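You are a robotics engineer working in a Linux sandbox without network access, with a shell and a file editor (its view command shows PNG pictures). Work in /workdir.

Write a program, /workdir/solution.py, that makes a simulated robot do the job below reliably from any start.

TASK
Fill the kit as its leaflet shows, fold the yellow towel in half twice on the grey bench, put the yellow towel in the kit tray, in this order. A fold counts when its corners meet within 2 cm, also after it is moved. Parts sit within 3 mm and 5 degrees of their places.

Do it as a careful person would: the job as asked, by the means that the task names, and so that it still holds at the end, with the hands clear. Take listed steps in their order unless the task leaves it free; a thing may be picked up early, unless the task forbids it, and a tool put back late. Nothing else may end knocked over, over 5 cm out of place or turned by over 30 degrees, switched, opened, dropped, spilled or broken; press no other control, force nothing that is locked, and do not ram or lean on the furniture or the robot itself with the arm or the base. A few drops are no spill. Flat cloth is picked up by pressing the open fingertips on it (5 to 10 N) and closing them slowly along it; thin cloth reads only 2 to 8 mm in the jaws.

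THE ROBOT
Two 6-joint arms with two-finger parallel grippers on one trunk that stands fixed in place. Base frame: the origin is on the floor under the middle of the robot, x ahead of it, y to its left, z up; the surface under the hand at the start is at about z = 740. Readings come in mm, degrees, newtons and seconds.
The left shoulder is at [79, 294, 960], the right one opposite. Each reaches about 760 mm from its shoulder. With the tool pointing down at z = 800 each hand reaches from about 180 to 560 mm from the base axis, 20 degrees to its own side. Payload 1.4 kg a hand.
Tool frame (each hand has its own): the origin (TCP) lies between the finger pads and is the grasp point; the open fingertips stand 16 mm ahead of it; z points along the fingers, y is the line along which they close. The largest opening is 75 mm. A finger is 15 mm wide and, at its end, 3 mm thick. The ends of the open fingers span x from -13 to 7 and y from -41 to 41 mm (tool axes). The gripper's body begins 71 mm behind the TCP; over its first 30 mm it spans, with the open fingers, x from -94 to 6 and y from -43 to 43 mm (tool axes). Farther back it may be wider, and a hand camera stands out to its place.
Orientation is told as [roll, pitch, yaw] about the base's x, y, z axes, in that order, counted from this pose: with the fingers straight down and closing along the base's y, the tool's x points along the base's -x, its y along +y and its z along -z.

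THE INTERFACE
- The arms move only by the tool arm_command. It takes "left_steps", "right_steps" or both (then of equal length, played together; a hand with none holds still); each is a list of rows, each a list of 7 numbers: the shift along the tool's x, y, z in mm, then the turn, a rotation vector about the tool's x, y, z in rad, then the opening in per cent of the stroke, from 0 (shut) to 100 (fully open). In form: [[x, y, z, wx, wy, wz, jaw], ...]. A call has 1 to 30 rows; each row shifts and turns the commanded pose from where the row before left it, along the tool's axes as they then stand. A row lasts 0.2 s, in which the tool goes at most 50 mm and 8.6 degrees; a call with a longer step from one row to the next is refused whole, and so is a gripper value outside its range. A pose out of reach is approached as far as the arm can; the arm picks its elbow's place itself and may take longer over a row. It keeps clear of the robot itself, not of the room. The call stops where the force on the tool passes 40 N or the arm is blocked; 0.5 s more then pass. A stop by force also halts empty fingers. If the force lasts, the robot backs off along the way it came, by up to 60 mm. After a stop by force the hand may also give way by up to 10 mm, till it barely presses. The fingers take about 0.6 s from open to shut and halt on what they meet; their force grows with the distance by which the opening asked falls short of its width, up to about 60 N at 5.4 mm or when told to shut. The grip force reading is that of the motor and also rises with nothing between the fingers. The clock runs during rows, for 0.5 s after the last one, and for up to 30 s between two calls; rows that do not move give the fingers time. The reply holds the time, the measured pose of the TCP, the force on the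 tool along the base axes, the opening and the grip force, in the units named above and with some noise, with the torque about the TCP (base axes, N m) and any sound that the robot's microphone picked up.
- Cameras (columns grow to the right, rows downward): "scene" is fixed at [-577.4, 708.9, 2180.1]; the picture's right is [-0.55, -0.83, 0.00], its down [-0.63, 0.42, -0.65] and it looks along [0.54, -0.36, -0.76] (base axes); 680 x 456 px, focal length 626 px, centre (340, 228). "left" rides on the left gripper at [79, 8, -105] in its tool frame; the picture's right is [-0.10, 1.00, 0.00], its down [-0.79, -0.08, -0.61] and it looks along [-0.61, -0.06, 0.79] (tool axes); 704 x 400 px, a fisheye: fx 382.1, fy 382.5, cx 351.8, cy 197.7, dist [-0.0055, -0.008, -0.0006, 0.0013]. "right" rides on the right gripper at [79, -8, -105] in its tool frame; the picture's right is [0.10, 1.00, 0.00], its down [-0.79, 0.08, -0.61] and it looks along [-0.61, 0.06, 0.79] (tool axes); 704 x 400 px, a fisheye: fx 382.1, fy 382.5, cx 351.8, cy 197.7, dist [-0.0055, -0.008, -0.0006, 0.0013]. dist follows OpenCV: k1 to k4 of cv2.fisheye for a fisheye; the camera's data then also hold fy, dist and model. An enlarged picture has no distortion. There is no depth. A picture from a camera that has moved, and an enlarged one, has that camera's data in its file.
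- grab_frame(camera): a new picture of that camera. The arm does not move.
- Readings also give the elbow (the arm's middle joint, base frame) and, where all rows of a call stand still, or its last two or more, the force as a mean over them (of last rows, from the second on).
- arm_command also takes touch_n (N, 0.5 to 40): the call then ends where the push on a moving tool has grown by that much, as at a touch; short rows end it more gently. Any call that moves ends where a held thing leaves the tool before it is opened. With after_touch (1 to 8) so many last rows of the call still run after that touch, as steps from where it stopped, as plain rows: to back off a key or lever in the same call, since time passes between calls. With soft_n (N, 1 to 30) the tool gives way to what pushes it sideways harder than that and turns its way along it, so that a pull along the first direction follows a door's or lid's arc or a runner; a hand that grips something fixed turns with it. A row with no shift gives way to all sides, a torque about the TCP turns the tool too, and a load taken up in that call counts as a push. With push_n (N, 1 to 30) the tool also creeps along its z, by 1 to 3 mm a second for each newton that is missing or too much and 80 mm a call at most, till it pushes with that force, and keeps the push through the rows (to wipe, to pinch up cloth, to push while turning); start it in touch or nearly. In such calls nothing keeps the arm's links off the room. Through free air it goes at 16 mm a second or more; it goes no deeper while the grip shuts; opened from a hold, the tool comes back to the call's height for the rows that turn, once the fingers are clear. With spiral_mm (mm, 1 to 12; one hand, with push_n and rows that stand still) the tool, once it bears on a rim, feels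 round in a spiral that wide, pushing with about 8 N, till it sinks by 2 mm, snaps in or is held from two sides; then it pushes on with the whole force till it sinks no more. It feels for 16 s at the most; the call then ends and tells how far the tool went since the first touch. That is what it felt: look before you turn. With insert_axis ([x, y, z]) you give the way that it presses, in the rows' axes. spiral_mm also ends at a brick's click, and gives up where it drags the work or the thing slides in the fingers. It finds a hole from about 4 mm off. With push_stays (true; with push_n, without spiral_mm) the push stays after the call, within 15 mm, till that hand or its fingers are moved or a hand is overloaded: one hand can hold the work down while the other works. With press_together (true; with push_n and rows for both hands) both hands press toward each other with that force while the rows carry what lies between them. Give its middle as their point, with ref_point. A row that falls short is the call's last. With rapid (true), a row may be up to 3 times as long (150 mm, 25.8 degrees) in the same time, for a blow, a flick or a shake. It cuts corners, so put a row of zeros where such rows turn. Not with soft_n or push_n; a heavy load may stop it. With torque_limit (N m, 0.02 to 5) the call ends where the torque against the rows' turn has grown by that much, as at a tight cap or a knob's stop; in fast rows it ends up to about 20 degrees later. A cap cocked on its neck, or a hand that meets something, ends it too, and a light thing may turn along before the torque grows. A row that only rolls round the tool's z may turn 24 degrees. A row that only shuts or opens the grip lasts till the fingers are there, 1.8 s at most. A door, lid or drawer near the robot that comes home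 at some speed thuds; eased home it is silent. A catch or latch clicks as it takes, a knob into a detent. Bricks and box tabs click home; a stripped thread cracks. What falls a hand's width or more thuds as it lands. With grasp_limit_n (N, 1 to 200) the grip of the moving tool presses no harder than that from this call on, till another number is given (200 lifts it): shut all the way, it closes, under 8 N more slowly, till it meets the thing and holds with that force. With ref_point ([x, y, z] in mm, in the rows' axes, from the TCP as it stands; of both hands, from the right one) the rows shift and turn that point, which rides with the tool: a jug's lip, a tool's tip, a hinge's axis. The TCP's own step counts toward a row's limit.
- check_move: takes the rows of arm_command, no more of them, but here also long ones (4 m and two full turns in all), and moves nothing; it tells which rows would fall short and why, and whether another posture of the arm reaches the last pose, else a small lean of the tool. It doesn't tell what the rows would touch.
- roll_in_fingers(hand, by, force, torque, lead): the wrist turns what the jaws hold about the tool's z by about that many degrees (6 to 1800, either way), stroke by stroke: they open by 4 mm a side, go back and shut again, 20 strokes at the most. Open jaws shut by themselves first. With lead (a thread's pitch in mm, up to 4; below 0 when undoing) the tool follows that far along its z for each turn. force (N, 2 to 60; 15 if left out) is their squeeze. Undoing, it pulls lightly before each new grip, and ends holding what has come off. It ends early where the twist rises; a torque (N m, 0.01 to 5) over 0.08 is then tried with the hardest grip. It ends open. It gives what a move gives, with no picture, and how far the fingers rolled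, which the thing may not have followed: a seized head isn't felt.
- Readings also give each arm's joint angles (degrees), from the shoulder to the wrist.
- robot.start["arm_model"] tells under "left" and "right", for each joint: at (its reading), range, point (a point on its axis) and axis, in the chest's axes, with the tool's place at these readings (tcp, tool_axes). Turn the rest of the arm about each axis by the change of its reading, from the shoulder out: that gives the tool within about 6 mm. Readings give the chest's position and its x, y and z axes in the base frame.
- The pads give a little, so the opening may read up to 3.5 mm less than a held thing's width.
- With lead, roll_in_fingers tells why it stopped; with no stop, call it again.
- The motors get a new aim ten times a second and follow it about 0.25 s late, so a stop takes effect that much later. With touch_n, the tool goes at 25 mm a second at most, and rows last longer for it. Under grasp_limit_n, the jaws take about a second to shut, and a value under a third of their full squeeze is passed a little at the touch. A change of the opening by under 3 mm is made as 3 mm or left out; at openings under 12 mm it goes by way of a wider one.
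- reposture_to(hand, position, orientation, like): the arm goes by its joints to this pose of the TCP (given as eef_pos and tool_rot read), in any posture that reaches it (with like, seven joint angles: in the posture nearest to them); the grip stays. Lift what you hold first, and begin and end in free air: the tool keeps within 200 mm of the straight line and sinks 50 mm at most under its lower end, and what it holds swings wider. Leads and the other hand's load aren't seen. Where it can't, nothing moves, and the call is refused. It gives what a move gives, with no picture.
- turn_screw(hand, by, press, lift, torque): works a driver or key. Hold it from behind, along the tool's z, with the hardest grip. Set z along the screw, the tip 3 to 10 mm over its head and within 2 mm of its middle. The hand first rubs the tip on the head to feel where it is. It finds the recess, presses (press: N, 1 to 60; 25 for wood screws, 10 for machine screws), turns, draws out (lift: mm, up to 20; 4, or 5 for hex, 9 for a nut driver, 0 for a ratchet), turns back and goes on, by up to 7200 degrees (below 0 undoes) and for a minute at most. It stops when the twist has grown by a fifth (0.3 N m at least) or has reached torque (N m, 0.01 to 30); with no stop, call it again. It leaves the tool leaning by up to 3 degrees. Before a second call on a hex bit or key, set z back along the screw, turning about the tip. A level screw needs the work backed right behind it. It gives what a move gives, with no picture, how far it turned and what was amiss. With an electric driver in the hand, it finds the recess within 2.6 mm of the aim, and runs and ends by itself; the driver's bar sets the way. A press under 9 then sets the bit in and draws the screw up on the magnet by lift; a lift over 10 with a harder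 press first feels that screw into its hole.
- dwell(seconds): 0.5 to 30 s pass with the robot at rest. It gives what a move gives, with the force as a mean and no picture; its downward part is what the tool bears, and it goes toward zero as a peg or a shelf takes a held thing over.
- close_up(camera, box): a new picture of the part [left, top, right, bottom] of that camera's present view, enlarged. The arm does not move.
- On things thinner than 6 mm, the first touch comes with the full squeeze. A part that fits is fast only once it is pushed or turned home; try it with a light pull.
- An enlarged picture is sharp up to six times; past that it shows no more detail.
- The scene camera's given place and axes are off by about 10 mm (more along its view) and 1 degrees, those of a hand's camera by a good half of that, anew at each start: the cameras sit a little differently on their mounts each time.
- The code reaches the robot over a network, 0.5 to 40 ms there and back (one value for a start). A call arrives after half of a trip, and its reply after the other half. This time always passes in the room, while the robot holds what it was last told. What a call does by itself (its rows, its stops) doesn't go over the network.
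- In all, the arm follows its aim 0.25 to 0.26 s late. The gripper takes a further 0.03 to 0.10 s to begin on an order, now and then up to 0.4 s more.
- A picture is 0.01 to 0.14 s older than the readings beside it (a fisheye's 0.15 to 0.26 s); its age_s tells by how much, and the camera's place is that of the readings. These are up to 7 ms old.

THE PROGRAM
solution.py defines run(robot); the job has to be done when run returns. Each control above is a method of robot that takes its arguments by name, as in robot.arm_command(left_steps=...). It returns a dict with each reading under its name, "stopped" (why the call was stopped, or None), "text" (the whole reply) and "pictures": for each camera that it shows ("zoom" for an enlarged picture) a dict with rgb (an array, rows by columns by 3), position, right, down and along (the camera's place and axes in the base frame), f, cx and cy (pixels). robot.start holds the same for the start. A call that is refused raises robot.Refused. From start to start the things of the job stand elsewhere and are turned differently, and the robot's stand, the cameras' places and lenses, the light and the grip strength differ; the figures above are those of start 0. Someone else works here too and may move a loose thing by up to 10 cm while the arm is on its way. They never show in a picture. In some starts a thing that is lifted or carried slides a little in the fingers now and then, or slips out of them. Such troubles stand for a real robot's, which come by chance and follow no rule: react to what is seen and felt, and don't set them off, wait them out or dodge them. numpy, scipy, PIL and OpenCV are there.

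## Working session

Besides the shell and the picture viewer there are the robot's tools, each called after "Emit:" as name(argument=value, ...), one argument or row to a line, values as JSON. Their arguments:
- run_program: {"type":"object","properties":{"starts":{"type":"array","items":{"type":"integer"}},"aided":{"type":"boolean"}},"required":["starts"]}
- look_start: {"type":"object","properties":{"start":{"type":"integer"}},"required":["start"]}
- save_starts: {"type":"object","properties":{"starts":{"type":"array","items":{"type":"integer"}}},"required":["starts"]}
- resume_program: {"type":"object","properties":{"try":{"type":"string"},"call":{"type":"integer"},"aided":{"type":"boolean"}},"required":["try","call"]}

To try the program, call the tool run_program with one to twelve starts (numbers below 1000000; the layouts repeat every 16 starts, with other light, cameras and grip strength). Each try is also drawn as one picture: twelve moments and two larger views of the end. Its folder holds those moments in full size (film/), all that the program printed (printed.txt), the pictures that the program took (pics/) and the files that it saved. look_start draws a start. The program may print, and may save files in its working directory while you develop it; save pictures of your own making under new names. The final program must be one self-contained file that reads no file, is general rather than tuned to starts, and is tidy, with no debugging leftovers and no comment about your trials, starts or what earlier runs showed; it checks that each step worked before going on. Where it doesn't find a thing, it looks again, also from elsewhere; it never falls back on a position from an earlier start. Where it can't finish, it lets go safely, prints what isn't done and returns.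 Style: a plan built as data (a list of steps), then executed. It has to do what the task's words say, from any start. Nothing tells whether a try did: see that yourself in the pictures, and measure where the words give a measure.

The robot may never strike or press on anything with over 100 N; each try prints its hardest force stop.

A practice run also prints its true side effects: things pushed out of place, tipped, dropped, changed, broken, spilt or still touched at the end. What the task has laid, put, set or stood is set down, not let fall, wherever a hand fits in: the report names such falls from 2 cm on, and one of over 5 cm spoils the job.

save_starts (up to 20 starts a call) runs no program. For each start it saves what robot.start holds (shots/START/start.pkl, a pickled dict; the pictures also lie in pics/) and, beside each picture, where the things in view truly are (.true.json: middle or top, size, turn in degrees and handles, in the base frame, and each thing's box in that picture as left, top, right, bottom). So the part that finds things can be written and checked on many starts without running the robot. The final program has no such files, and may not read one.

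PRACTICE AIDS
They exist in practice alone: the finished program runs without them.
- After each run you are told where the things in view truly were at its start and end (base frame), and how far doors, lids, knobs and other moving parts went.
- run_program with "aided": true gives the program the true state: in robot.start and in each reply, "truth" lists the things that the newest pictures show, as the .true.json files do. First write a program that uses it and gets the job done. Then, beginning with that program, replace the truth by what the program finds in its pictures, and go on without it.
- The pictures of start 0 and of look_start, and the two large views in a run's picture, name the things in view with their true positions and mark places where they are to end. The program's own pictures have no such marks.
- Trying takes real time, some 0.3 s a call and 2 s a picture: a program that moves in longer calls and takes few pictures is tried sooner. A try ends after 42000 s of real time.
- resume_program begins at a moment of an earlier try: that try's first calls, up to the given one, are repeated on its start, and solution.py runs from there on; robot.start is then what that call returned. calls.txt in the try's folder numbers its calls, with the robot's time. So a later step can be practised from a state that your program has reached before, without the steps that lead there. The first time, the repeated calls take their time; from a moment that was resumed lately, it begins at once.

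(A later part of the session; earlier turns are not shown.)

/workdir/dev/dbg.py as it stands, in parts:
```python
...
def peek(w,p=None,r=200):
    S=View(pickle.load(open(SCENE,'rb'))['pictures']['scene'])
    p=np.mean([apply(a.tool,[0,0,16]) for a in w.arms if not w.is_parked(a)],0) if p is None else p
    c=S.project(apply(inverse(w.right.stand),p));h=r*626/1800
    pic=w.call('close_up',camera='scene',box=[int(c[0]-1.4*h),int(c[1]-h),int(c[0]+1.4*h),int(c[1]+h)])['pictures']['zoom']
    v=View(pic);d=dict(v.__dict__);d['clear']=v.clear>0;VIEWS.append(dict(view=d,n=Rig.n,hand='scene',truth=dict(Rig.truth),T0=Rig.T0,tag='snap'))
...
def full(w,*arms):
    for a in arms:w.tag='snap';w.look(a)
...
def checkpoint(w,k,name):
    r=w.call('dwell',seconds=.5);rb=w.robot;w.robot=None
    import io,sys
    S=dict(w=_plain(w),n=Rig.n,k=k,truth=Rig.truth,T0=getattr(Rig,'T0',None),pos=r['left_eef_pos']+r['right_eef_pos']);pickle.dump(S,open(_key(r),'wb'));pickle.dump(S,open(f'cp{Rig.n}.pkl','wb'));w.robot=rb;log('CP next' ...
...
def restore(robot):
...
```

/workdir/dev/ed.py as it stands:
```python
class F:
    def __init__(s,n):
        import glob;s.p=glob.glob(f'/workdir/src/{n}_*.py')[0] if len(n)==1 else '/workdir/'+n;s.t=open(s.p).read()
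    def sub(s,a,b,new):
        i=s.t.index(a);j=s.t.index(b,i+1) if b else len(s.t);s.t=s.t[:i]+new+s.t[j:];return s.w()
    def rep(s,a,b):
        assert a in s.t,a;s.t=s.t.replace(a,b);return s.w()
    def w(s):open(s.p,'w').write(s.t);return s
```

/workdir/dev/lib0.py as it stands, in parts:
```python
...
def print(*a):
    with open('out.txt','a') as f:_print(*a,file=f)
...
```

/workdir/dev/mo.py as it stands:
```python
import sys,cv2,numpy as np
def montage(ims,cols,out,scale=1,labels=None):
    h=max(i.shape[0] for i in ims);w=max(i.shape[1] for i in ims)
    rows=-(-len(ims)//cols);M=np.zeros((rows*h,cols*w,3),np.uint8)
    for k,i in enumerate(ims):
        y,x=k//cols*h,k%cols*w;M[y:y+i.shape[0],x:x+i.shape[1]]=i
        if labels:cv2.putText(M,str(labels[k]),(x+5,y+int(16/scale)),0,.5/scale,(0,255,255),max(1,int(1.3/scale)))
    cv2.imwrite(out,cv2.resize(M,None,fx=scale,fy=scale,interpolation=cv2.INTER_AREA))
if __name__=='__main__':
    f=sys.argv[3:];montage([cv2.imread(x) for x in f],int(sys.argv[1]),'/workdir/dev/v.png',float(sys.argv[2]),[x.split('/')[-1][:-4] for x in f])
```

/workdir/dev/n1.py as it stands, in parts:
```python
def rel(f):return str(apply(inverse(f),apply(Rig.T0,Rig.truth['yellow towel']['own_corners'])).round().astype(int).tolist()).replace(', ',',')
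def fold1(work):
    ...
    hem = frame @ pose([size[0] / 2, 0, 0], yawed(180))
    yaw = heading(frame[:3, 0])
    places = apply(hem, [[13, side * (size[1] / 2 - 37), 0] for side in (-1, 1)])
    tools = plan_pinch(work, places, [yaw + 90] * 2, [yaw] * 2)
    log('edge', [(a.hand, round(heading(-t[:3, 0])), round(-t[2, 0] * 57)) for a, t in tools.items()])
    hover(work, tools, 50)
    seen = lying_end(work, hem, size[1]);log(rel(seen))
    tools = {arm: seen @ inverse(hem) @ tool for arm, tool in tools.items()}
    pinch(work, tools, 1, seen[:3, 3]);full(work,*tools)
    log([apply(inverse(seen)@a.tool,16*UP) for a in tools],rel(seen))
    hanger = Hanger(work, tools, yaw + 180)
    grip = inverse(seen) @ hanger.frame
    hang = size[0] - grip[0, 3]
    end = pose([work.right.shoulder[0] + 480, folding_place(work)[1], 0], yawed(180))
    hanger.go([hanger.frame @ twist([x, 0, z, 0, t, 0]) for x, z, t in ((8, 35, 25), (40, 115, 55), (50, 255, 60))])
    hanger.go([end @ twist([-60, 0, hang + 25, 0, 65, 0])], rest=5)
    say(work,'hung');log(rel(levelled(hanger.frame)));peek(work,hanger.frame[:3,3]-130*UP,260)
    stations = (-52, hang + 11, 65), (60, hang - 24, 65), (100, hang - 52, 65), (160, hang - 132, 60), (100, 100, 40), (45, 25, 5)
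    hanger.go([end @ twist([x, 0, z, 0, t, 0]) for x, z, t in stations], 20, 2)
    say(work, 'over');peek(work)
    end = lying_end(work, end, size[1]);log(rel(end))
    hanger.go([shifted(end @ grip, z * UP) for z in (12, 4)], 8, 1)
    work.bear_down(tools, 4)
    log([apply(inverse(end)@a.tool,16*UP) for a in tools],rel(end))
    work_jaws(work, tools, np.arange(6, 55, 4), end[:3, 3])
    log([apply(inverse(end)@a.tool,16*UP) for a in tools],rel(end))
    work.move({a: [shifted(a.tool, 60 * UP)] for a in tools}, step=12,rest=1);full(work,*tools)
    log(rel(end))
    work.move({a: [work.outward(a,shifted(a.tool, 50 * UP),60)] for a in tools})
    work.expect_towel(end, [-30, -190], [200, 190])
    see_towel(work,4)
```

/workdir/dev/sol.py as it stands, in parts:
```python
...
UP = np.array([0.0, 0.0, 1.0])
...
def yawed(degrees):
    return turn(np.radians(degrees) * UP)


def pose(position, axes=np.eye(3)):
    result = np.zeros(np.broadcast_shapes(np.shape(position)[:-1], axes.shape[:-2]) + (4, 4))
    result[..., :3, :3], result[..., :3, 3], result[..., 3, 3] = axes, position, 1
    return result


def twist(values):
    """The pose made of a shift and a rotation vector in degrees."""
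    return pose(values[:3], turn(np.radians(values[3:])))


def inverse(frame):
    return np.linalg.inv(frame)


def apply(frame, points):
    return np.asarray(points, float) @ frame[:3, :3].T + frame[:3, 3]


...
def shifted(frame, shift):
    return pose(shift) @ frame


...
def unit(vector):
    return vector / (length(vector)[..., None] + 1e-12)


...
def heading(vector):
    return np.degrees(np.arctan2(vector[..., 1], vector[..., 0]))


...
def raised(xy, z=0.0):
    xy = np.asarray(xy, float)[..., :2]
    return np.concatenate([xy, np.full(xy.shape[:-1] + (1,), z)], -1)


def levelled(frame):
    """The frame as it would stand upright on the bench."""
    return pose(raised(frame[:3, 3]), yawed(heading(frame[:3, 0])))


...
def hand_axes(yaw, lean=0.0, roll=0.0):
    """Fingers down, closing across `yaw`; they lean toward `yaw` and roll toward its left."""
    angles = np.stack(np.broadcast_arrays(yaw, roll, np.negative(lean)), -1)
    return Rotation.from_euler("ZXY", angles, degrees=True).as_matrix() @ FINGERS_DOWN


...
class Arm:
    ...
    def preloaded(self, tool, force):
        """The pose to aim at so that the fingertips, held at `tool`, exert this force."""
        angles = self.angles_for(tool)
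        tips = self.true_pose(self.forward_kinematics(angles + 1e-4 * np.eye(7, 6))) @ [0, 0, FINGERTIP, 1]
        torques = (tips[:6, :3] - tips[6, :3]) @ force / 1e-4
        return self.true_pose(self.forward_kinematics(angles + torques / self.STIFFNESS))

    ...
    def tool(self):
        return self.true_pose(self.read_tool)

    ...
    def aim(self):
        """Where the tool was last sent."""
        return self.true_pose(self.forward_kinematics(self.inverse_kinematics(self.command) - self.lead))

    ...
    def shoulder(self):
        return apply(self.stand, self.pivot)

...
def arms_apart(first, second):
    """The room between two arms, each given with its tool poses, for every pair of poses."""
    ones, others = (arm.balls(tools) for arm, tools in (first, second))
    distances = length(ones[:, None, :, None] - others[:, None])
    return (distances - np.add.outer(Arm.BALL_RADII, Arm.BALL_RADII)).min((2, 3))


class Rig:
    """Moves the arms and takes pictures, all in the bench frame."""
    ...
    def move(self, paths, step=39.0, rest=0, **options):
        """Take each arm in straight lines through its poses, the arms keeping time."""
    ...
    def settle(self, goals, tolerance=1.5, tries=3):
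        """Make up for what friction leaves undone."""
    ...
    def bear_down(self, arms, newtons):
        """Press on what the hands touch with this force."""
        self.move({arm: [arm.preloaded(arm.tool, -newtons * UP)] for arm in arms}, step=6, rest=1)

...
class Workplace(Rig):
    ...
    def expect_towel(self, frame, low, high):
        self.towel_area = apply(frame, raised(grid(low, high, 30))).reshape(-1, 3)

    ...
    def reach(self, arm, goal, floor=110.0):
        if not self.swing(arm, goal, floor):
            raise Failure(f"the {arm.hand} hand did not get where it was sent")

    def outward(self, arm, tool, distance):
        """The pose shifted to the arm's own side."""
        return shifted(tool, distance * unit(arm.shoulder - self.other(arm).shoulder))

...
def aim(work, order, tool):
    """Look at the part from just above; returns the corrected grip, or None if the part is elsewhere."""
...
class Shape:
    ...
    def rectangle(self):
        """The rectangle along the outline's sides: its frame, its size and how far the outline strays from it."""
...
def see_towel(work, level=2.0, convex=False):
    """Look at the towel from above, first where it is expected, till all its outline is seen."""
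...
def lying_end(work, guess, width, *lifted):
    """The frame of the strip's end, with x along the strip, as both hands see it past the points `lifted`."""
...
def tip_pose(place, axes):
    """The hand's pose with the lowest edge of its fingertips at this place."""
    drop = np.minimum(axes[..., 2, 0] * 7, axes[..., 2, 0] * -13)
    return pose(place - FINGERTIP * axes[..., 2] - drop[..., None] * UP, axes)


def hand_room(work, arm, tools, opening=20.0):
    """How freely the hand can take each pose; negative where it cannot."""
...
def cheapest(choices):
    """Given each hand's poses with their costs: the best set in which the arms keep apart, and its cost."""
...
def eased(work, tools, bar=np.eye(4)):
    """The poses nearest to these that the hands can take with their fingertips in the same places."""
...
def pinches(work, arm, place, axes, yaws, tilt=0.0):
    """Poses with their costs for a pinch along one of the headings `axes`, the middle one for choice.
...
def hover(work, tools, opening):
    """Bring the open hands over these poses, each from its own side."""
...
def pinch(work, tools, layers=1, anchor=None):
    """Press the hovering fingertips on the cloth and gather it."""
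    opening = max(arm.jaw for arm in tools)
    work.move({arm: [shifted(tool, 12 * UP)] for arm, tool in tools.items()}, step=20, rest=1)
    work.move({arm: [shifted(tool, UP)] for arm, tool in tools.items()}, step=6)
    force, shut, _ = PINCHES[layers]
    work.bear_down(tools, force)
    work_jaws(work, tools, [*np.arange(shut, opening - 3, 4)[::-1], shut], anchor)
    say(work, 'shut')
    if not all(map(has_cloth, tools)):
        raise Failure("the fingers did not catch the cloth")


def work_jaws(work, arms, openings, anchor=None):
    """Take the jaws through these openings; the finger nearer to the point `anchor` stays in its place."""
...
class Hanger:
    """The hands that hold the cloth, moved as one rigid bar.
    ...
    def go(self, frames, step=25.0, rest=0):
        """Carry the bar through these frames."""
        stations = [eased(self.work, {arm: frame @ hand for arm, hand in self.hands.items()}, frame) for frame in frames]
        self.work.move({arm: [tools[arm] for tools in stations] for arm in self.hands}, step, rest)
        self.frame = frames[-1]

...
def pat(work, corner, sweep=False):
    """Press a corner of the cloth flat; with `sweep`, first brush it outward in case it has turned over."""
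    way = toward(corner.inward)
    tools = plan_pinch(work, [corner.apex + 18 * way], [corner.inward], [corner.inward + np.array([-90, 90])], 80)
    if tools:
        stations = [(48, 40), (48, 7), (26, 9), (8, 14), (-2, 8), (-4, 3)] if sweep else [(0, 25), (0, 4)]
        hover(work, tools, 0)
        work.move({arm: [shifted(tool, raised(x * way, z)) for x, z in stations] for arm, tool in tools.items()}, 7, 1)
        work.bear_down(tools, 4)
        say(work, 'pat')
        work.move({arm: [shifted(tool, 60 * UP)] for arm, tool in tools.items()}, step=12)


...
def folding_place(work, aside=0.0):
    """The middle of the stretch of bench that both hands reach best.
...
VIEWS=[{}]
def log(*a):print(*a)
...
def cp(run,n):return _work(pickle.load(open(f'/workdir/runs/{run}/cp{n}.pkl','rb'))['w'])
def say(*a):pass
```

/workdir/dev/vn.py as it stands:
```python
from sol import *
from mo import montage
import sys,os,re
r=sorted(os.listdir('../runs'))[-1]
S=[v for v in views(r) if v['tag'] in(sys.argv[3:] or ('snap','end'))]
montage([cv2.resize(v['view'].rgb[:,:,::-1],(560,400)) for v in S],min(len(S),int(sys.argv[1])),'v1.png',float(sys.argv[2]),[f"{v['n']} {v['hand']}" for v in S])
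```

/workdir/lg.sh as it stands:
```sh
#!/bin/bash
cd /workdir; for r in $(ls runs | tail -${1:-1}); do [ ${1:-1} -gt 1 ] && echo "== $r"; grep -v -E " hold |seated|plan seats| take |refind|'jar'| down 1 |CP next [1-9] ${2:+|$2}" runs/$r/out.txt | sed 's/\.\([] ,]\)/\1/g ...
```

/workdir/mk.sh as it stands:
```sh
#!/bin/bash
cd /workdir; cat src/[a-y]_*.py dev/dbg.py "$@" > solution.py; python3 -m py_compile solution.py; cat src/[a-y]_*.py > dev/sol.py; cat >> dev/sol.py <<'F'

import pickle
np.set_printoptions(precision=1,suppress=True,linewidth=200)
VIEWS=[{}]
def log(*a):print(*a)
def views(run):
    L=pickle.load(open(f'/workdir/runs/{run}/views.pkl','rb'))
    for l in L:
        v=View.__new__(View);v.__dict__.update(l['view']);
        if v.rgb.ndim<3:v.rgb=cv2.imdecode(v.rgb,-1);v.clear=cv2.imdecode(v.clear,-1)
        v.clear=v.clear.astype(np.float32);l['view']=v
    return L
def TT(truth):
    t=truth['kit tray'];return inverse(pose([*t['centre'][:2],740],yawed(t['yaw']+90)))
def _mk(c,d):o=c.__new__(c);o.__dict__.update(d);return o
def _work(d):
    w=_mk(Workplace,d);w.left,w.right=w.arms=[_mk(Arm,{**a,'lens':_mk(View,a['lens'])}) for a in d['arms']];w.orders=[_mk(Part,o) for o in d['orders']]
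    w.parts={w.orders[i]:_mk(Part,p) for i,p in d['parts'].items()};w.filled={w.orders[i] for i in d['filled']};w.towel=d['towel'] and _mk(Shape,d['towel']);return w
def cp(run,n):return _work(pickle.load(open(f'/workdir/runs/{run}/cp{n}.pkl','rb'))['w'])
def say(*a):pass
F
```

View /workdir/dev/v1.png

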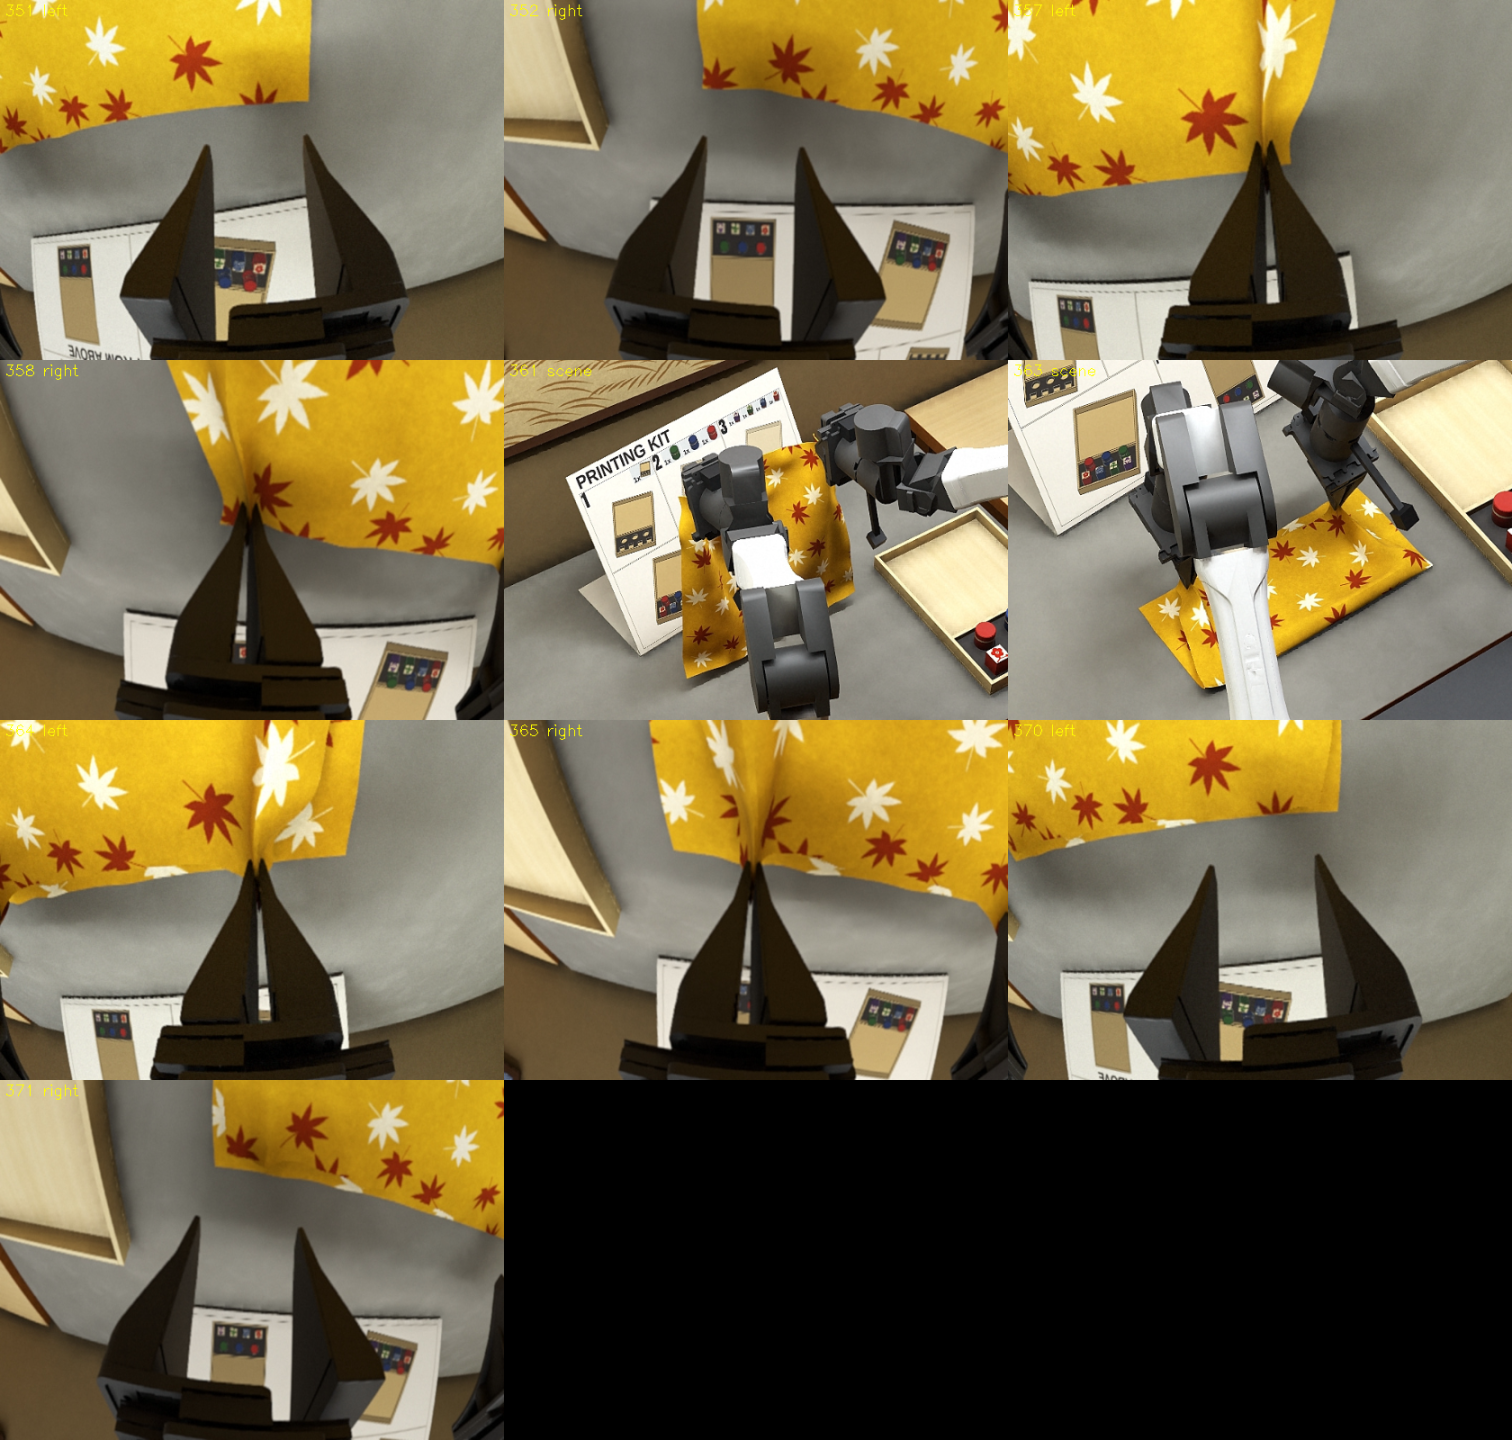

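```bash
cd /workdir/dev; python - <<'E'
from ed import F
n=F('dev/n1.py')
n.sub('    work.bear_down(tools, 4)','    work.move({a: [shifted(a.tool, 60','''    for a in tools:
        work.move({b: [b.preloaded(b.tool, (-3 if b is a else -10) * UP)] for b in tools}, step=6, rest=1)
        work_jaws(work, [a], np.arange(6, 55, 4), end[:3, 3])
        log([apply(inverse(end)@a.tool,16*UP) for a in tools],rel(end))
''')
n.rep(";full(work,*tools)","").rep(";peek(work,hanger.frame[:3,3]-130*UP,260)","").rep(";peek(work)","")
n.rep("(45, 25, 5)","(60, 28, 5)").rep("+ 480, folding_place(work)[1],","+ 500, folding_place(work)[1]-30,")
n.t+='''
def fold2(work):
    left, right = work.arms
    frame, size, _ = work.towel.rectangle()
    hem = frame @ pose([0, size[1] / 2, 0], yawed(-90))
    yaw, half = heading(frame[:3, 0]), size[0] / 2
    tools, cost = cheapest({right: pinches(work, right, apply(hem, [16, 15 - half, 0]), yaw, yaw + 90, 1.5)})
    log('bite', cost, [(a.hand, round(heading(-t[:3, 0])), round(-t[2, 0] * 57)) for a, t in tools.items()],rel(hem))
    hover(work, tools, 56)
    pinch(work, tools, 2, frame[:3, 3])
    log(apply(inverse(hem)@right.tool,16*UP),rel(hem))
    held = right.tool
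    pivot = pose(apply(held, 16 * UP), hem[:3, :3])
    up = eased(work, {right: pivot @ twist([3, 12, 55, 35, 15, 0]) @ inverse(pivot) @ held})
    work.move({right: [up[right]]}, step=10)
    def at(x, y, z):
        return tip_pose(apply(hem, [x, y, z]), hand_axes(yaw, 0, -52))
    P = [at(-30, 5, 50), at(-12, 5, 20), at(33, 5, 16), at(33, half - 24, 16)]
    log(hand_room(work, left, np.array(P), 30), arms_apart((left, np.array(P)), (right, right.aim[None])).T,rel(hem))
    left.jaw = 30
    work.reach(left, P[0], 80);full(work,left)
    work.move({left: P[1:3]}, step=8, rest=1);full(work,left);log(rel(hem))
    work.move({left: P[3:], right: [shifted(held, 12 * UP)]}, step=6, rest=1);full(work,left,right);log(apply(inverse(hem)@left.tool,16*UP),rel(hem))
    work_jaws(work, [left], [22, 14, 6, 0.5,.5], apply(hem, -1000 * UP))
    say(work,'clamped');full(work,left);log(apply(inverse(hem)@left.tool,16*UP),rel(hem))
    hanger = Hanger(work, work.arms, yaw - 90)
    grip = inverse(hem) @ hanger.frame
    hang = size[1] - grip[0, 3]
    end = pose([work.right.shoulder[0] + 410, 120, 0], yawed(-90))
    hanger.go([hanger.frame @ twist([x, 0, z, 0, t, 0]) for x, z, t in ((8, 35, 15), (40, 115, 35), (50, 255, 35))])
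    hanger.go([end @ twist([-75, 0, hang + 25, 0, 40, 0])], rest=5)
    say(work,'hung');log(rel(levelled(hanger.frame)));peek(work,hanger.frame[:3,3]-130*UP,260)
    stations = (-67, hang + 11, 40), (60, hang - 24, 40), (100, hang - 52, 40), (160, hang - 132, 40), (100, 100, 30), (60, 30, 5)
    hanger.go([end @ twist([x, 0, z, 0, t, 0]) for x, z, t in stations], 20, 2)
    say(work, 'over')
    end = lying_end(work, end, size[0]);log(rel(end))
    hanger.go([shifted(end @ grip, z * UP) for z in (18, 10)], 8, 1)
    log([apply(inverse(end)@a.tool,16*UP) for a in work.arms],rel(end))
    work.bear_down([right], 3)
    work_jaws(work, [left], [10, 20, 20], apply(hem, -1000 * UP));log(rel(end))
    work.move({left: [shifted(left.aim, end[:3, :3] @ s) for s in ([-35, 0, 8], [-60, 0, 60])]}, step=8, rest=1);log(rel(end));full(work,left)
    work_jaws(work, [right], np.arange(6, 55, 4), end[:3, 3])
    work.move({right: [shifted(right.tool, 60 * UP)]}, step=12,rest=1);full(work,right)
    log(rel(end))
    work.move({a: [work.outward(a,shifted(a.tool, 50 * UP),60)] for a in work.arms})
    work.expect_towel(end, [-30, -110], [200, 110])
    see_towel(work,6)
'''
n.w()
E
cat > n2.py <<'E'
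@guarded
def run(robot):
    w,k=restore(robot);Rig.k=0
    fold1(w);checkpoint(w,13,'fold1');del VIEWS[:]
    fold2(w);checkpoint(w,15,'fold2')
E
cd ..; ./mk.sh dev/n1.py dev/n2.py; cd dev; python - <<'E'
from sol import *
print(hand_axes(0,0,-52))
E
```

```text
[[-1.   0.   0. ]
 [ 0.   0.6 -0.8]
 [ 0.  -0.8 -0.6]]
```

Emit:
resume_program(
  try="092_start0",
  call=346,
  aided=true,
)

```text
start 0: the program ran to its end; ended at 829 s after 34 calls; force stops 0; side effects: kit towel is still touched; picture: runs/094_start0/film.png
truly, at the start (base frame, mm): red plum stamp middle [372.0, -189.0, 760.0], turned 6.0 degrees; blue wave stamp middle [398.0, -303.0, 760.0], turned 167.0 degrees; green pine stamp middle [606.0, -168.0, 760.0], turned 37.0 degrees; purple iris stamp middle [316.0, -292.0, 760.0], turned 147.0 degrees; red ink jar middle [464.0, -340.0, 760.0], turned 137.0 degrees; blue ink jar middle [444.0, -231.0, 760.0], turned 59.0 degrees; green ink jar middle [509.0, -223.0, 760.0], turned 87.0 degrees; yellow towel middle [476.0, 320.0, 761.0], its own corners [[503.0, 335.0, 741.0], [512.0, 238.0, 748.0], [498.0, 262.0, 789.0], [377.0, 364.0, 741.0]], 28% lying open; grey bench top [585.0, 180.0, 740.0], turned 90.0 degrees; kit tray top [499.0, -5.0, 745.0], turned 90.0 degrees; kit tray middle [445.0, -5.0, 753.0], turned -90.0 degrees
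truly, at the end (base frame, mm): red plum stamp middle [316.0, -224.0, 765.0], turned -91.0 degrees; blue wave stamp middle [315.0, -276.0, 765.0], turned -91.0 degrees; green pine stamp middle [314.0, -328.0, 765.0], turned -91.0 degrees; purple iris stamp middle [312.0, -380.0, 765.0], turned -91.0 degrees; red ink jar middle [367.0, -239.0, 765.0], turned -121.0 degrees; blue ink jar middle [366.0, -303.0, 765.0], turned 56.0 degrees; green ink jar middle [363.0, -367.0, 765.0], turned 115.0 degrees; yellow towel middle [447.0, 22.0, 743.0], its own corners [[511.0, 191.0, 743.0], [518.0, 190.0, 741.0], [520.0, -149.0, 741.0], [516.0, -138.0, 743.0]], 49% lying open; grey bench top [585.0, 180.0, 740.0], turned 90.0 degrees; kit tray top [504.0, -306.0, 745.0], turned 89.0 degrees; kit leaflet middle [786.0, 47.0, 873.0], turned -83.0 degrees
```

```bash
cd /workdir; ./lg.sh 1; cd dev; python vn.py 3 0.9
```

```text
346: edge ['left', 0, 12, 'right', 0, 18]
352: lying end [-1.6 -0.3 -0.3] 17316 0.44 0.00 [134 234.4 0]
352: [[3,-165,6],[319,-162,10],[316,170,1],[-1,165,3]]
356: shut 2.4, 2 2.8, 2 [[133,196,1],[-180,235,10],[-179,-101,1],[130,-61,1]]
356: [[15.3, -113.5, 1.7], [19.6, 110.9, 1.7]] [[1,-128,1],[314,-164,10],[310,172,1],[1,129,1]]
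358: hung 2.4, 319 2.6, 322 [[194,142,323],[144,181,25],[133,-150,31],[196,-99,328]]
358: [[-19,-122,323],[31,-161,25],[42,170,31],[-21,119,328]]
359: over 2.4, 28 2.6, 31 [[68,138,14],[93,179,1],[76,-153,1],[71,-97,14]]
361: lying end [28.7 5.6 -2.1] 5091 0.52 0.02 [92.6 180.5 0]
361: [[23,-123,14],[0,-165,1],[5,168,1],[12,112,14]]
364: [[17.1, -131.6, 4.8], [23.7, 108.6, 3.6]] [[6,-169,2],[1,-170,1],[6,169,1],[8,126,2]]
366: [[18.2, -130, 3.2], [22.2, 128.8, 5.8]] [[6,-168,2],[1,-170,1],[2,160,1],[7,150,4]]
367: [[16,-172,3],[10,-173,1],[4,164,1],[8,154,3]]
371: shape 0.51 [0 19] -1 [156 335] 3 [4, 4, 4, 3] [[77,187,3],[83,188,1],[77,-149,1],[73,-139,3]]
372: CP next 13 fold1 t 804.4 99
372: bite 30.62 ['right', 89, 23] [[-2,73,3],[-3,79,1],[334,80,1],[324,76,3]]
380: shut 53.8, 202 2.8, 2 [[66,196,3],[73,195,1],[75,-144,1],[71,-133,3]]
380: FAILURE the fingers did not catch the cloth
380: real time 123Traceback (most recent call last):
  File "/workdir/dev/vn.py", line 6, in <module>
    montage([cv2.resize(v['view'].rgb[:,:,::-1],(560,400)) for v in S],min(len(S),int(sys.argv[1])),'v1.png',float(sys.argv[2]),[f"{v['n']} {v['hand']}" for v in S])
    ~~~~~~~^^^^^^^^^^^^^^^^^^^^^^^^^^^^^^^^^^^^^^^^^^^^^^^^^^^^^^^^^^^^^^^^^^^^^^^^^^^^^^^^^^^^^^^^^^^^^^^^^^^^^^^^^^^^^^^^^^^^^^^^^^^^^^^^^^^^^^^^^^^^^^^^^^^^^^^^^^
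  File "/workdir/dev/mo.py", line 3, in montage
    h=max(i.shape[0] for i in ims);w=max(i.shape[1] for i in ims)
ValueError: max() iterable argument is empty
```

View /workdir/dev/v1.png

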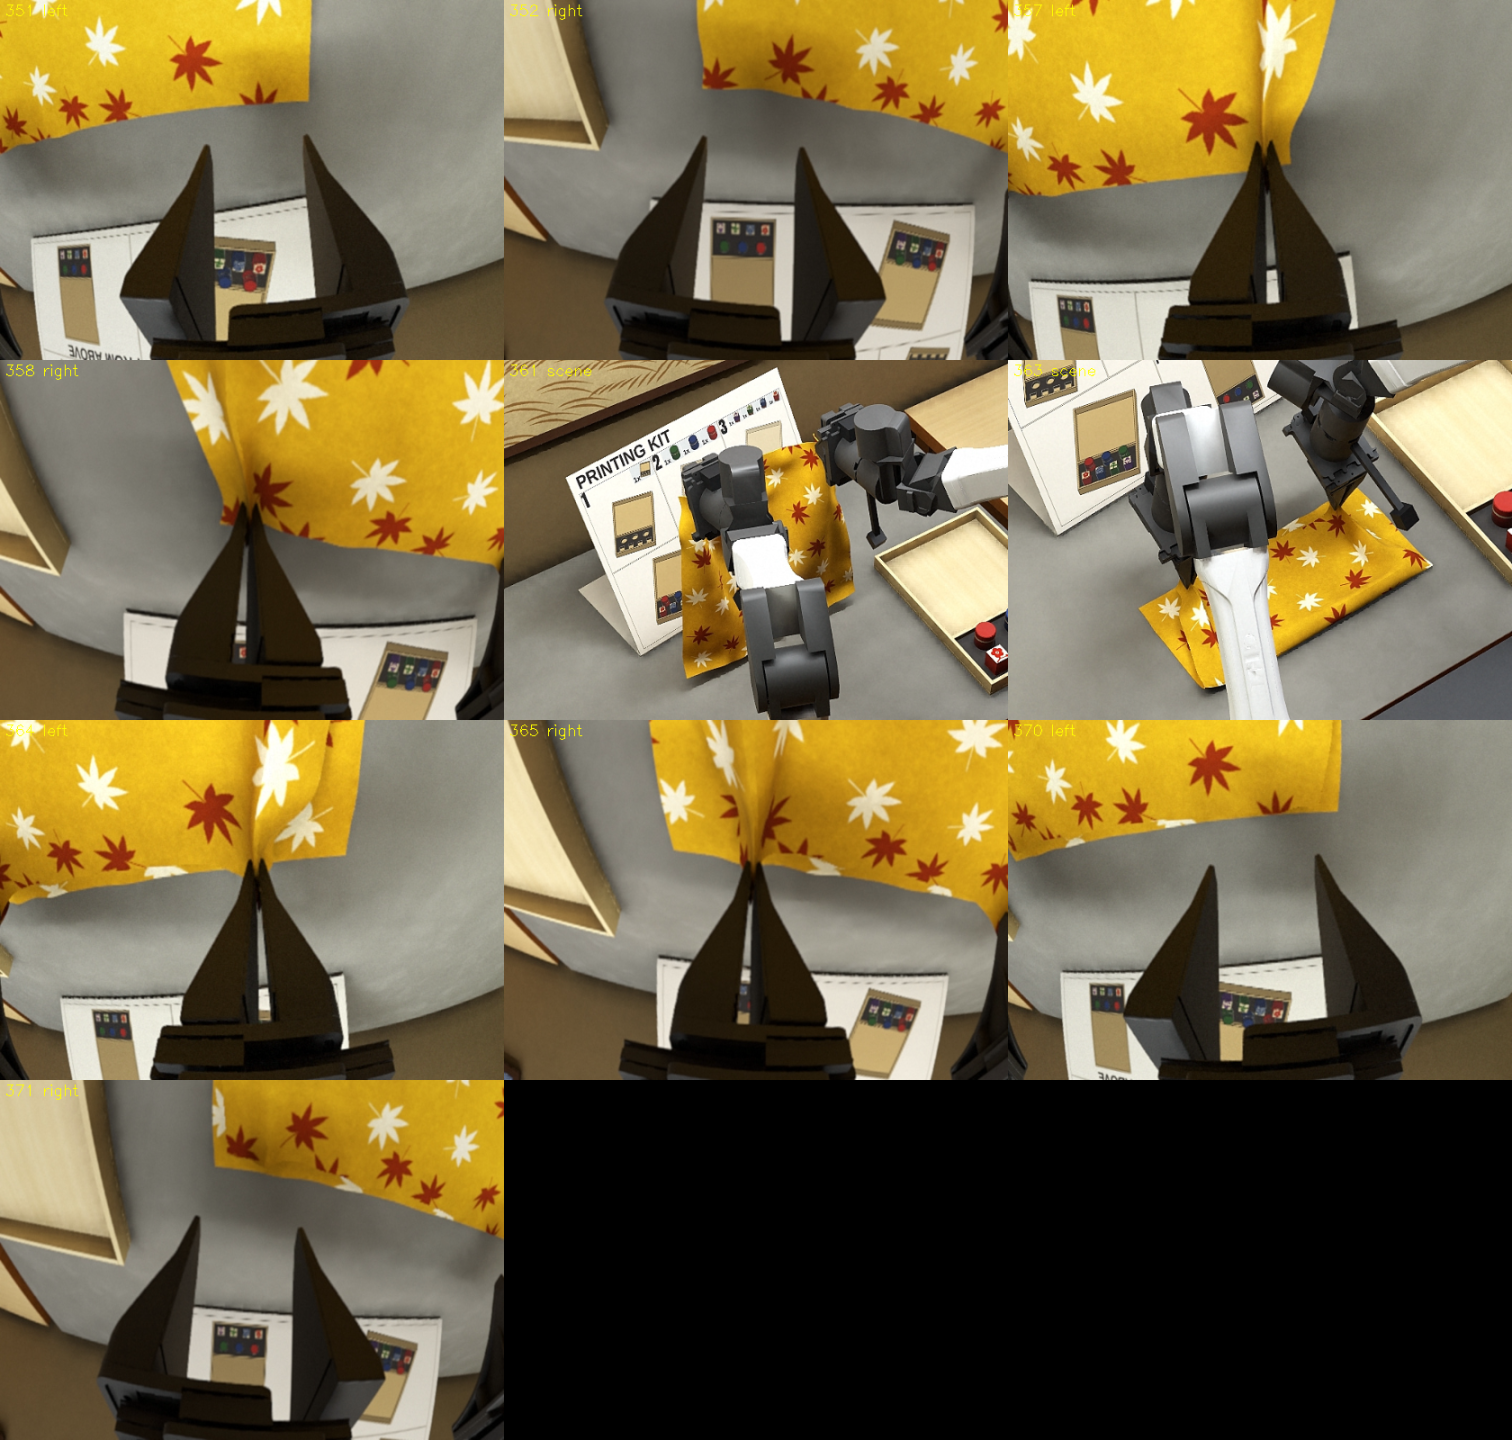

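```bash
cd /workdir/dev; python - <<'E'
from ed import F
v=F('dev/vn.py');v.rep("montage([cv2","cv2.imwrite('v1.png',np.zeros((8,8,3),np.uint8))\nif S:montage([cv2")
n=F('dev/n1.py')
n.rep("(100, 100, 40), (60, 28, 5)","(120, 100, 40), (85, 28, 5)").rep("end = lying_end(work, end, size[1])","end = lying_end(work, end @ pose([25, 0, 0]), size[1])")
n.rep("for z in (12, 4)], 8, 1)\n","for z in (14, 9)], 8, 1)\n    work.settle({a: work.outward(a, a.aim, 1) for a in tools})\n    work.move({a: [shifted(a.aim, -6 * UP)] for a in tools}, step=3)\n")
n.rep("[16, 15 - half, 0]), yaw, yaw + 90, 1.5)","[14, 31 - half, 0]), yaw, yaw + 90)").rep("hover(work, tools, 56)","hover(work, tools, 48)").rep("pinch(work, tools, 2, frame","pinch(work, tools, 1, frame")
n.rep("at(-30, 5, 50), at(-12, 5, 20), at(33, 5, 16)","at(-30, 15, 50), at(-12, 15, 20), at(33, 15, 16)")
n.rep("(100, 100, 30), (60, 30, 5)","(120, 100, 30), (85, 30, 5)").rep("end = lying_end(work, end, size[0])","end = lying_end(work, end @ pose([25, 0, 0]), size[0])")
E
cd ..; ./mk.sh dev/n1.py dev/n2.py
```

```text
(no output)
```

Emit:
resume_program(
  try="092_start0",
  call=346,
  aided=true,
)

```text
start 0: the program ran to its end; ended at 889 s after 68 calls; force stops 0; side effects: none; picture: runs/095_start0/film.png
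truly, at the start (base frame, mm): red plum stamp middle [372.0, -189.0, 760.0], turned 6.0 degrees; blue wave stamp middle [398.0, -303.0, 760.0], turned 167.0 degrees; green pine stamp middle [606.0, -168.0, 760.0], turned 37.0 degrees; purple iris stamp middle [316.0, -292.0, 760.0], turned 147.0 degrees; red ink jar middle [464.0, -340.0, 760.0], turned 137.0 degrees; blue ink jar middle [444.0, -231.0, 760.0], turned 59.0 degrees; green ink jar middle [509.0, -223.0, 760.0], turned 87.0 degrees; yellow towel middle [476.0, 320.0, 761.0], its own corners [[503.0, 335.0, 741.0], [512.0, 238.0, 748.0], [498.0, 262.0, 789.0], [377.0, 364.0, 741.0]], 28% lying open; grey bench top [585.0, 180.0, 740.0], turned 90.0 degrees; kit tray top [499.0, -5.0, 745.0], turned 90.0 degrees; kit tray middle [445.0, -5.0, 753.0], turned -90.0 degrees
truly, at the end (base frame, mm): red plum stamp middle [316.0, -224.0, 765.0], turned -91.0 degrees; blue wave stamp middle [315.0, -276.0, 765.0], turned -91.0 degrees; green pine stamp middle [314.0, -328.0, 765.0], turned -91.0 degrees; purple iris stamp middle [312.0, -380.0, 765.0], turned -91.0 degrees; red ink jar middle [367.0, -239.0, 765.0], turned -121.0 degrees; blue ink jar middle [366.0, -303.0, 765.0], turned 56.0 degrees; green ink jar middle [363.0, -367.0, 765.0], turned 115.0 degrees; yellow towel middle [390.0, 63.0, 756.0], its own corners [[363.0, 98.0, 769.0], [384.0, 83.0, 758.0], [411.0, 166.0, 741.0], [448.0, 142.0, 741.0]], 26% lying open; grey bench top [585.0, 180.0, 740.0], turned 90.0 degrees; kit tray top [504.0, -306.0, 745.0], turned 89.0 degrees; kit tray middle [450.0, -305.0, 753.0], turned -91.0 degrees
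```

```bash
cd /workdir; ./lg.sh 1; cd dev; python vn.py 3 0.85
```

```text
346: edge ['left', 0, 12, 'right', 0, 18]
352: lying end [-0.9 -0.8 -0.2] 17243 0.44 0.00 [133.1 234.9 0]
352: [[2,-164,6],[318,-162,10],[316,170,1],[-1,166,3]]
356: shut 2.6, 2 2.3, 2 [[130,199,1],[-180,235,10],[-179,-101,1],[130,-62,1]]
356: [[15.5, -115, 1.7], [18.1, 111.8, 2.5]] [[3,-130,1],[313,-164,10],[310,172,1],[1,131,1]]
358: hung 2.6, 319 2.2, 324 [[196,143,323],[143,182,27],[139,-148,31],[195,-100,330]]
358: [[-21,-123,323],[32,-162,27],[36,168,31],[-20,120,330]]
359: over 2.6, 28 2.2, 31 [[45,141,13],[85,184,1],[78,-149,1],[46,-101,16]]
361: lying end [7 2 -0.6] 5096 0.71 0.01 [85.2 184.2 0]
361: [[40,-123,13],[0,-166,1],[4,167,1],[36,119,16]]
367: [[14.7, -133.3, 5.3], [20.2, 110.5, 3.5]] [[2,-169,2],[0,-170,1],[4,167,1],[5,128,3]]
369: [[16.3, -131.7, 3.4], [18.8, 131.3, 5.6]] [[2,-169,2],[0,-170,1],[1,161,1],[5,152,4]]
370: [[12,-174,3],[7,-174,1],[3,164,1],[6,154,4]]
374: shape 0.51 [-1 21] 0 [155 336] 3 [3, 4, 4, 3] [[73,192,3],[78,192,1],[79,-146,1],[76,-136,4]]
375: CP next 13 fold1 t 807.2 95
375: bite 34.01 ['right', 90, 26] [[-2,75,3],[-2,80,1],[336,80,1],[326,77,4]]
383: shut 53.8, 201 2.8, 4 [[48,206,5],[71,200,1],[73,-137,1],[70,-127,4]]
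383: [18.7 -39.6 4.1] [[-17,50,5],[-10,73,1],[327,74,1],[317,71,4]]
384: [10 10 10 10] [[54.1 53.3 37.5 71.8]] [[-13,33,1],[-6,85,1],[327,74,1],[317,71,4]]
388: [[22,27,2],[16,83,1],[327,74,1],[317,71,4]]
391: [31.5 54.4 16.2] [[25,52,2],[36,98,1],[327,74,1],[317,71,4]]
392: clamped 0.0, 5 2.6, 21 [[48,163,3],[95,157,1],[73,-137,1],[70,-127,4]]
393: [23.1 54 5.1] [[26,50,3],[33,97,1],[327,74,1],[317,71,4]]
395: hung 0.0, 339 2.6, 341 [[-51,269,299],[-87,233,188],[-16,164,1],[18,158,12]]
395: [[-74,-76,299],[-38,-112,188],[31,-41,1],[37,-7,12]]
398: over 0.0, 28 2.6, 34 [[-71,31,35],[-44,23,18],[-18,107,1],[23,84,1]]
400: lying end [7.4 -16.3 -65.6] 4236 0.14 0.03 [-23 158.2 0]
400: [[96,19,35],[75,37,18],[17,-29,1],[-11,9,1]]
401: [[23.3, 53.9, 10.5], [16.7, -41.1, 19.8]] [[67,-78,12],[61,-45,11],[0,-77,1],[-25,-38,1]]
403: [[69,-79,8],[62,-46,7],[0,-77,1],[-25,-38,1]]
404: [[69,-79,8],[62,-46,7],[0,-77,1],[-25,-38,1]]
407: REACH ['right hand n: row 1 row 1: the arm would meet the other arm; short by 10.0 mm and 0.0 degrees'] [[26, -12, 10, 100, -22, -49], [-55, -46, 70, 31, -21, -13]] [[-52.4]]
408: [[75,-83,9],[64,-53,7],[6,-92,1],[-21,-57,1]]
410: RESYNC 17.70, 2.57
413: shape 0.24 [-53 79] 20 [124 219] 21 [29, 20, 7, 17] [[-82,103,29],[-61,88,18],[-34,171,1],[3,147,1]]
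414: CP next 15 fold2 t 888.8 244
414: real time 244
```

View /workdir/dev/v1.png

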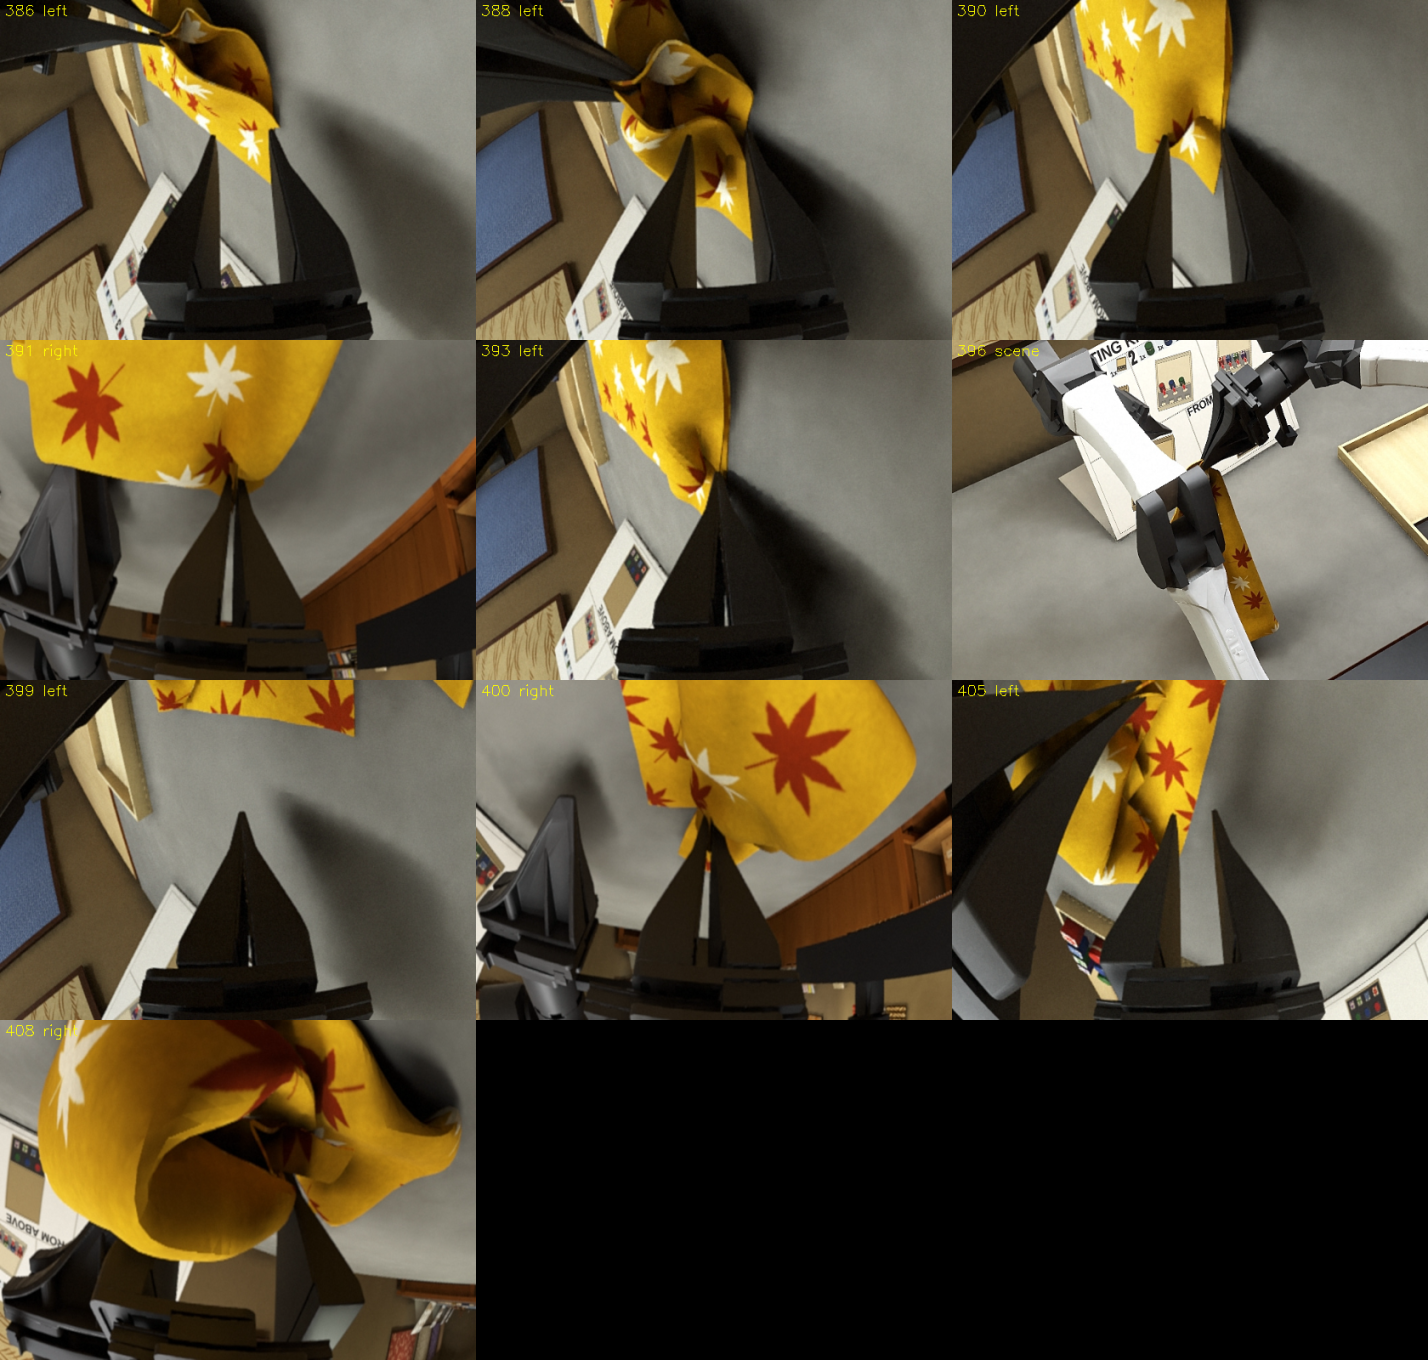

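```bash
cd /workdir/dev; python - <<'E'
from ed import F
h=F('h')
h.rep('''    work.bear_down(tools, force)
    work_jaws''','''    work.bear_down(tools, force)
    if anchor is not None:
        ways = {arm: unit(raised(arm.tool[:3, 1]) * (arm.tool[:3, 1] @ (anchor - arm.tool[:3, 3]))) for arm in tools}
        work.move({arm: [arm.preloaded(arm.tool, force * (0.3 * way - UP))] for arm, way in ways.items()}, step=6)
    work_jaws''')
n=F('dev/n1.py')
n.rep("+ 500, folding_place(work)[1]-30, 0], yawed(180))","+ 490, folding_place(work)[1]+10, 0], yawed(205))")
n.sub("    tools, cost = cheapest({right","    log('bite'","    tools, cost = cheapest({right: pinches(work, right, apply(hem, [16, 22 - half, 0]), yaw - 90, yaw, 3)})\n")
n.rep("hover(work, tools, 48)","hover(work, tools, 56)").rep("pinch(work, tools, 1, frame","pinch(work, tools, 2, frame")
n.rep("twist([3, 12, 55, 35, 15, 0])","twist([3, 5, 42, 15, 25, 0])")
n.rep("P = [at(-30, 15, 50), at(-12, 15, 20), at(33, 15, 16), at(33, half - 24, 16)]","P = [at(-30, 2, 50), at(-12, 2, 26), at(60, 2, 22), at(55, half - 40, 22), at(38, half - 24, 26)]")
n.rep("left.jaw = 30","left.jaw = 44").rep("np.array(P), 30)","np.array(P), 44)").rep("[22, 14, 6, 0.5,.5]","[36, 28, 20, 12, 6, 0.5,.5]")
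n.rep("work.move({left: P[3:], right: [shifted(held, 12 * UP)]}","work.move({left: P[3:]}")
n.rep("    hanger = Hanger(work, work.arms, yaw - 90)","    if left.width<1.5:return\n    hanger = Hanger(work, work.arms, yaw - 90)")
E
cd ..; ./mk.sh dev/n1.py dev/n2.py; cd dev; python - <<'E'
from sol import *
w=cp('095_start0',375);left,right=w.arms
end=pose([w.right.shoulder[0]+490,folding_place(w)[1]+10,0],yawed(205))@pose([30,0,0]);frame=end@pose([78,0,0],yawed(180));hem=frame@pose([0,167,0],yawed(-90));yaw=25;half=78
tools,cost=cheapest({right: pinches(w, right, apply(hem, [16, 22 - half, 0]), yaw - 90, yaw, 3)});held=tools[right];print(cost,held)
held=shifted(held,28*hem[:3,0]);pivot = pose(apply(held, 16 * UP), hem[:3, :3]);up=pivot @ twist([3, 5, 42, 15, 25, 0]) @ inverse(pivot) @ held
at=lambda x,y,z:tip_pose(apply(hem, [x, y, z]), hand_axes(yaw, 0, -52))
P = np.array([at(-30, 2, 50), at(-12, 2, 26), at(60, 2, 22), at(55, half - 40, 22), at(38, half - 24, 26)])
print(hand_room(w,left,P,44),hand_room(w,right,up[None]),arms_apart((left,P),(right,up[None])).T)
E
```

```text
15.79552280715386 [[  -0.9   -0.4    0.2 -109.8]
 [  -0.4    0.9    0.   127.2]
 [  -0.2   -0.1   -1.    16.9]
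 [   0.     0.     0.     1. ]]
[10. 10. 10. 10. 10.] [10.] [[75.1 63.3 33.2 67.7 84.5]]
```

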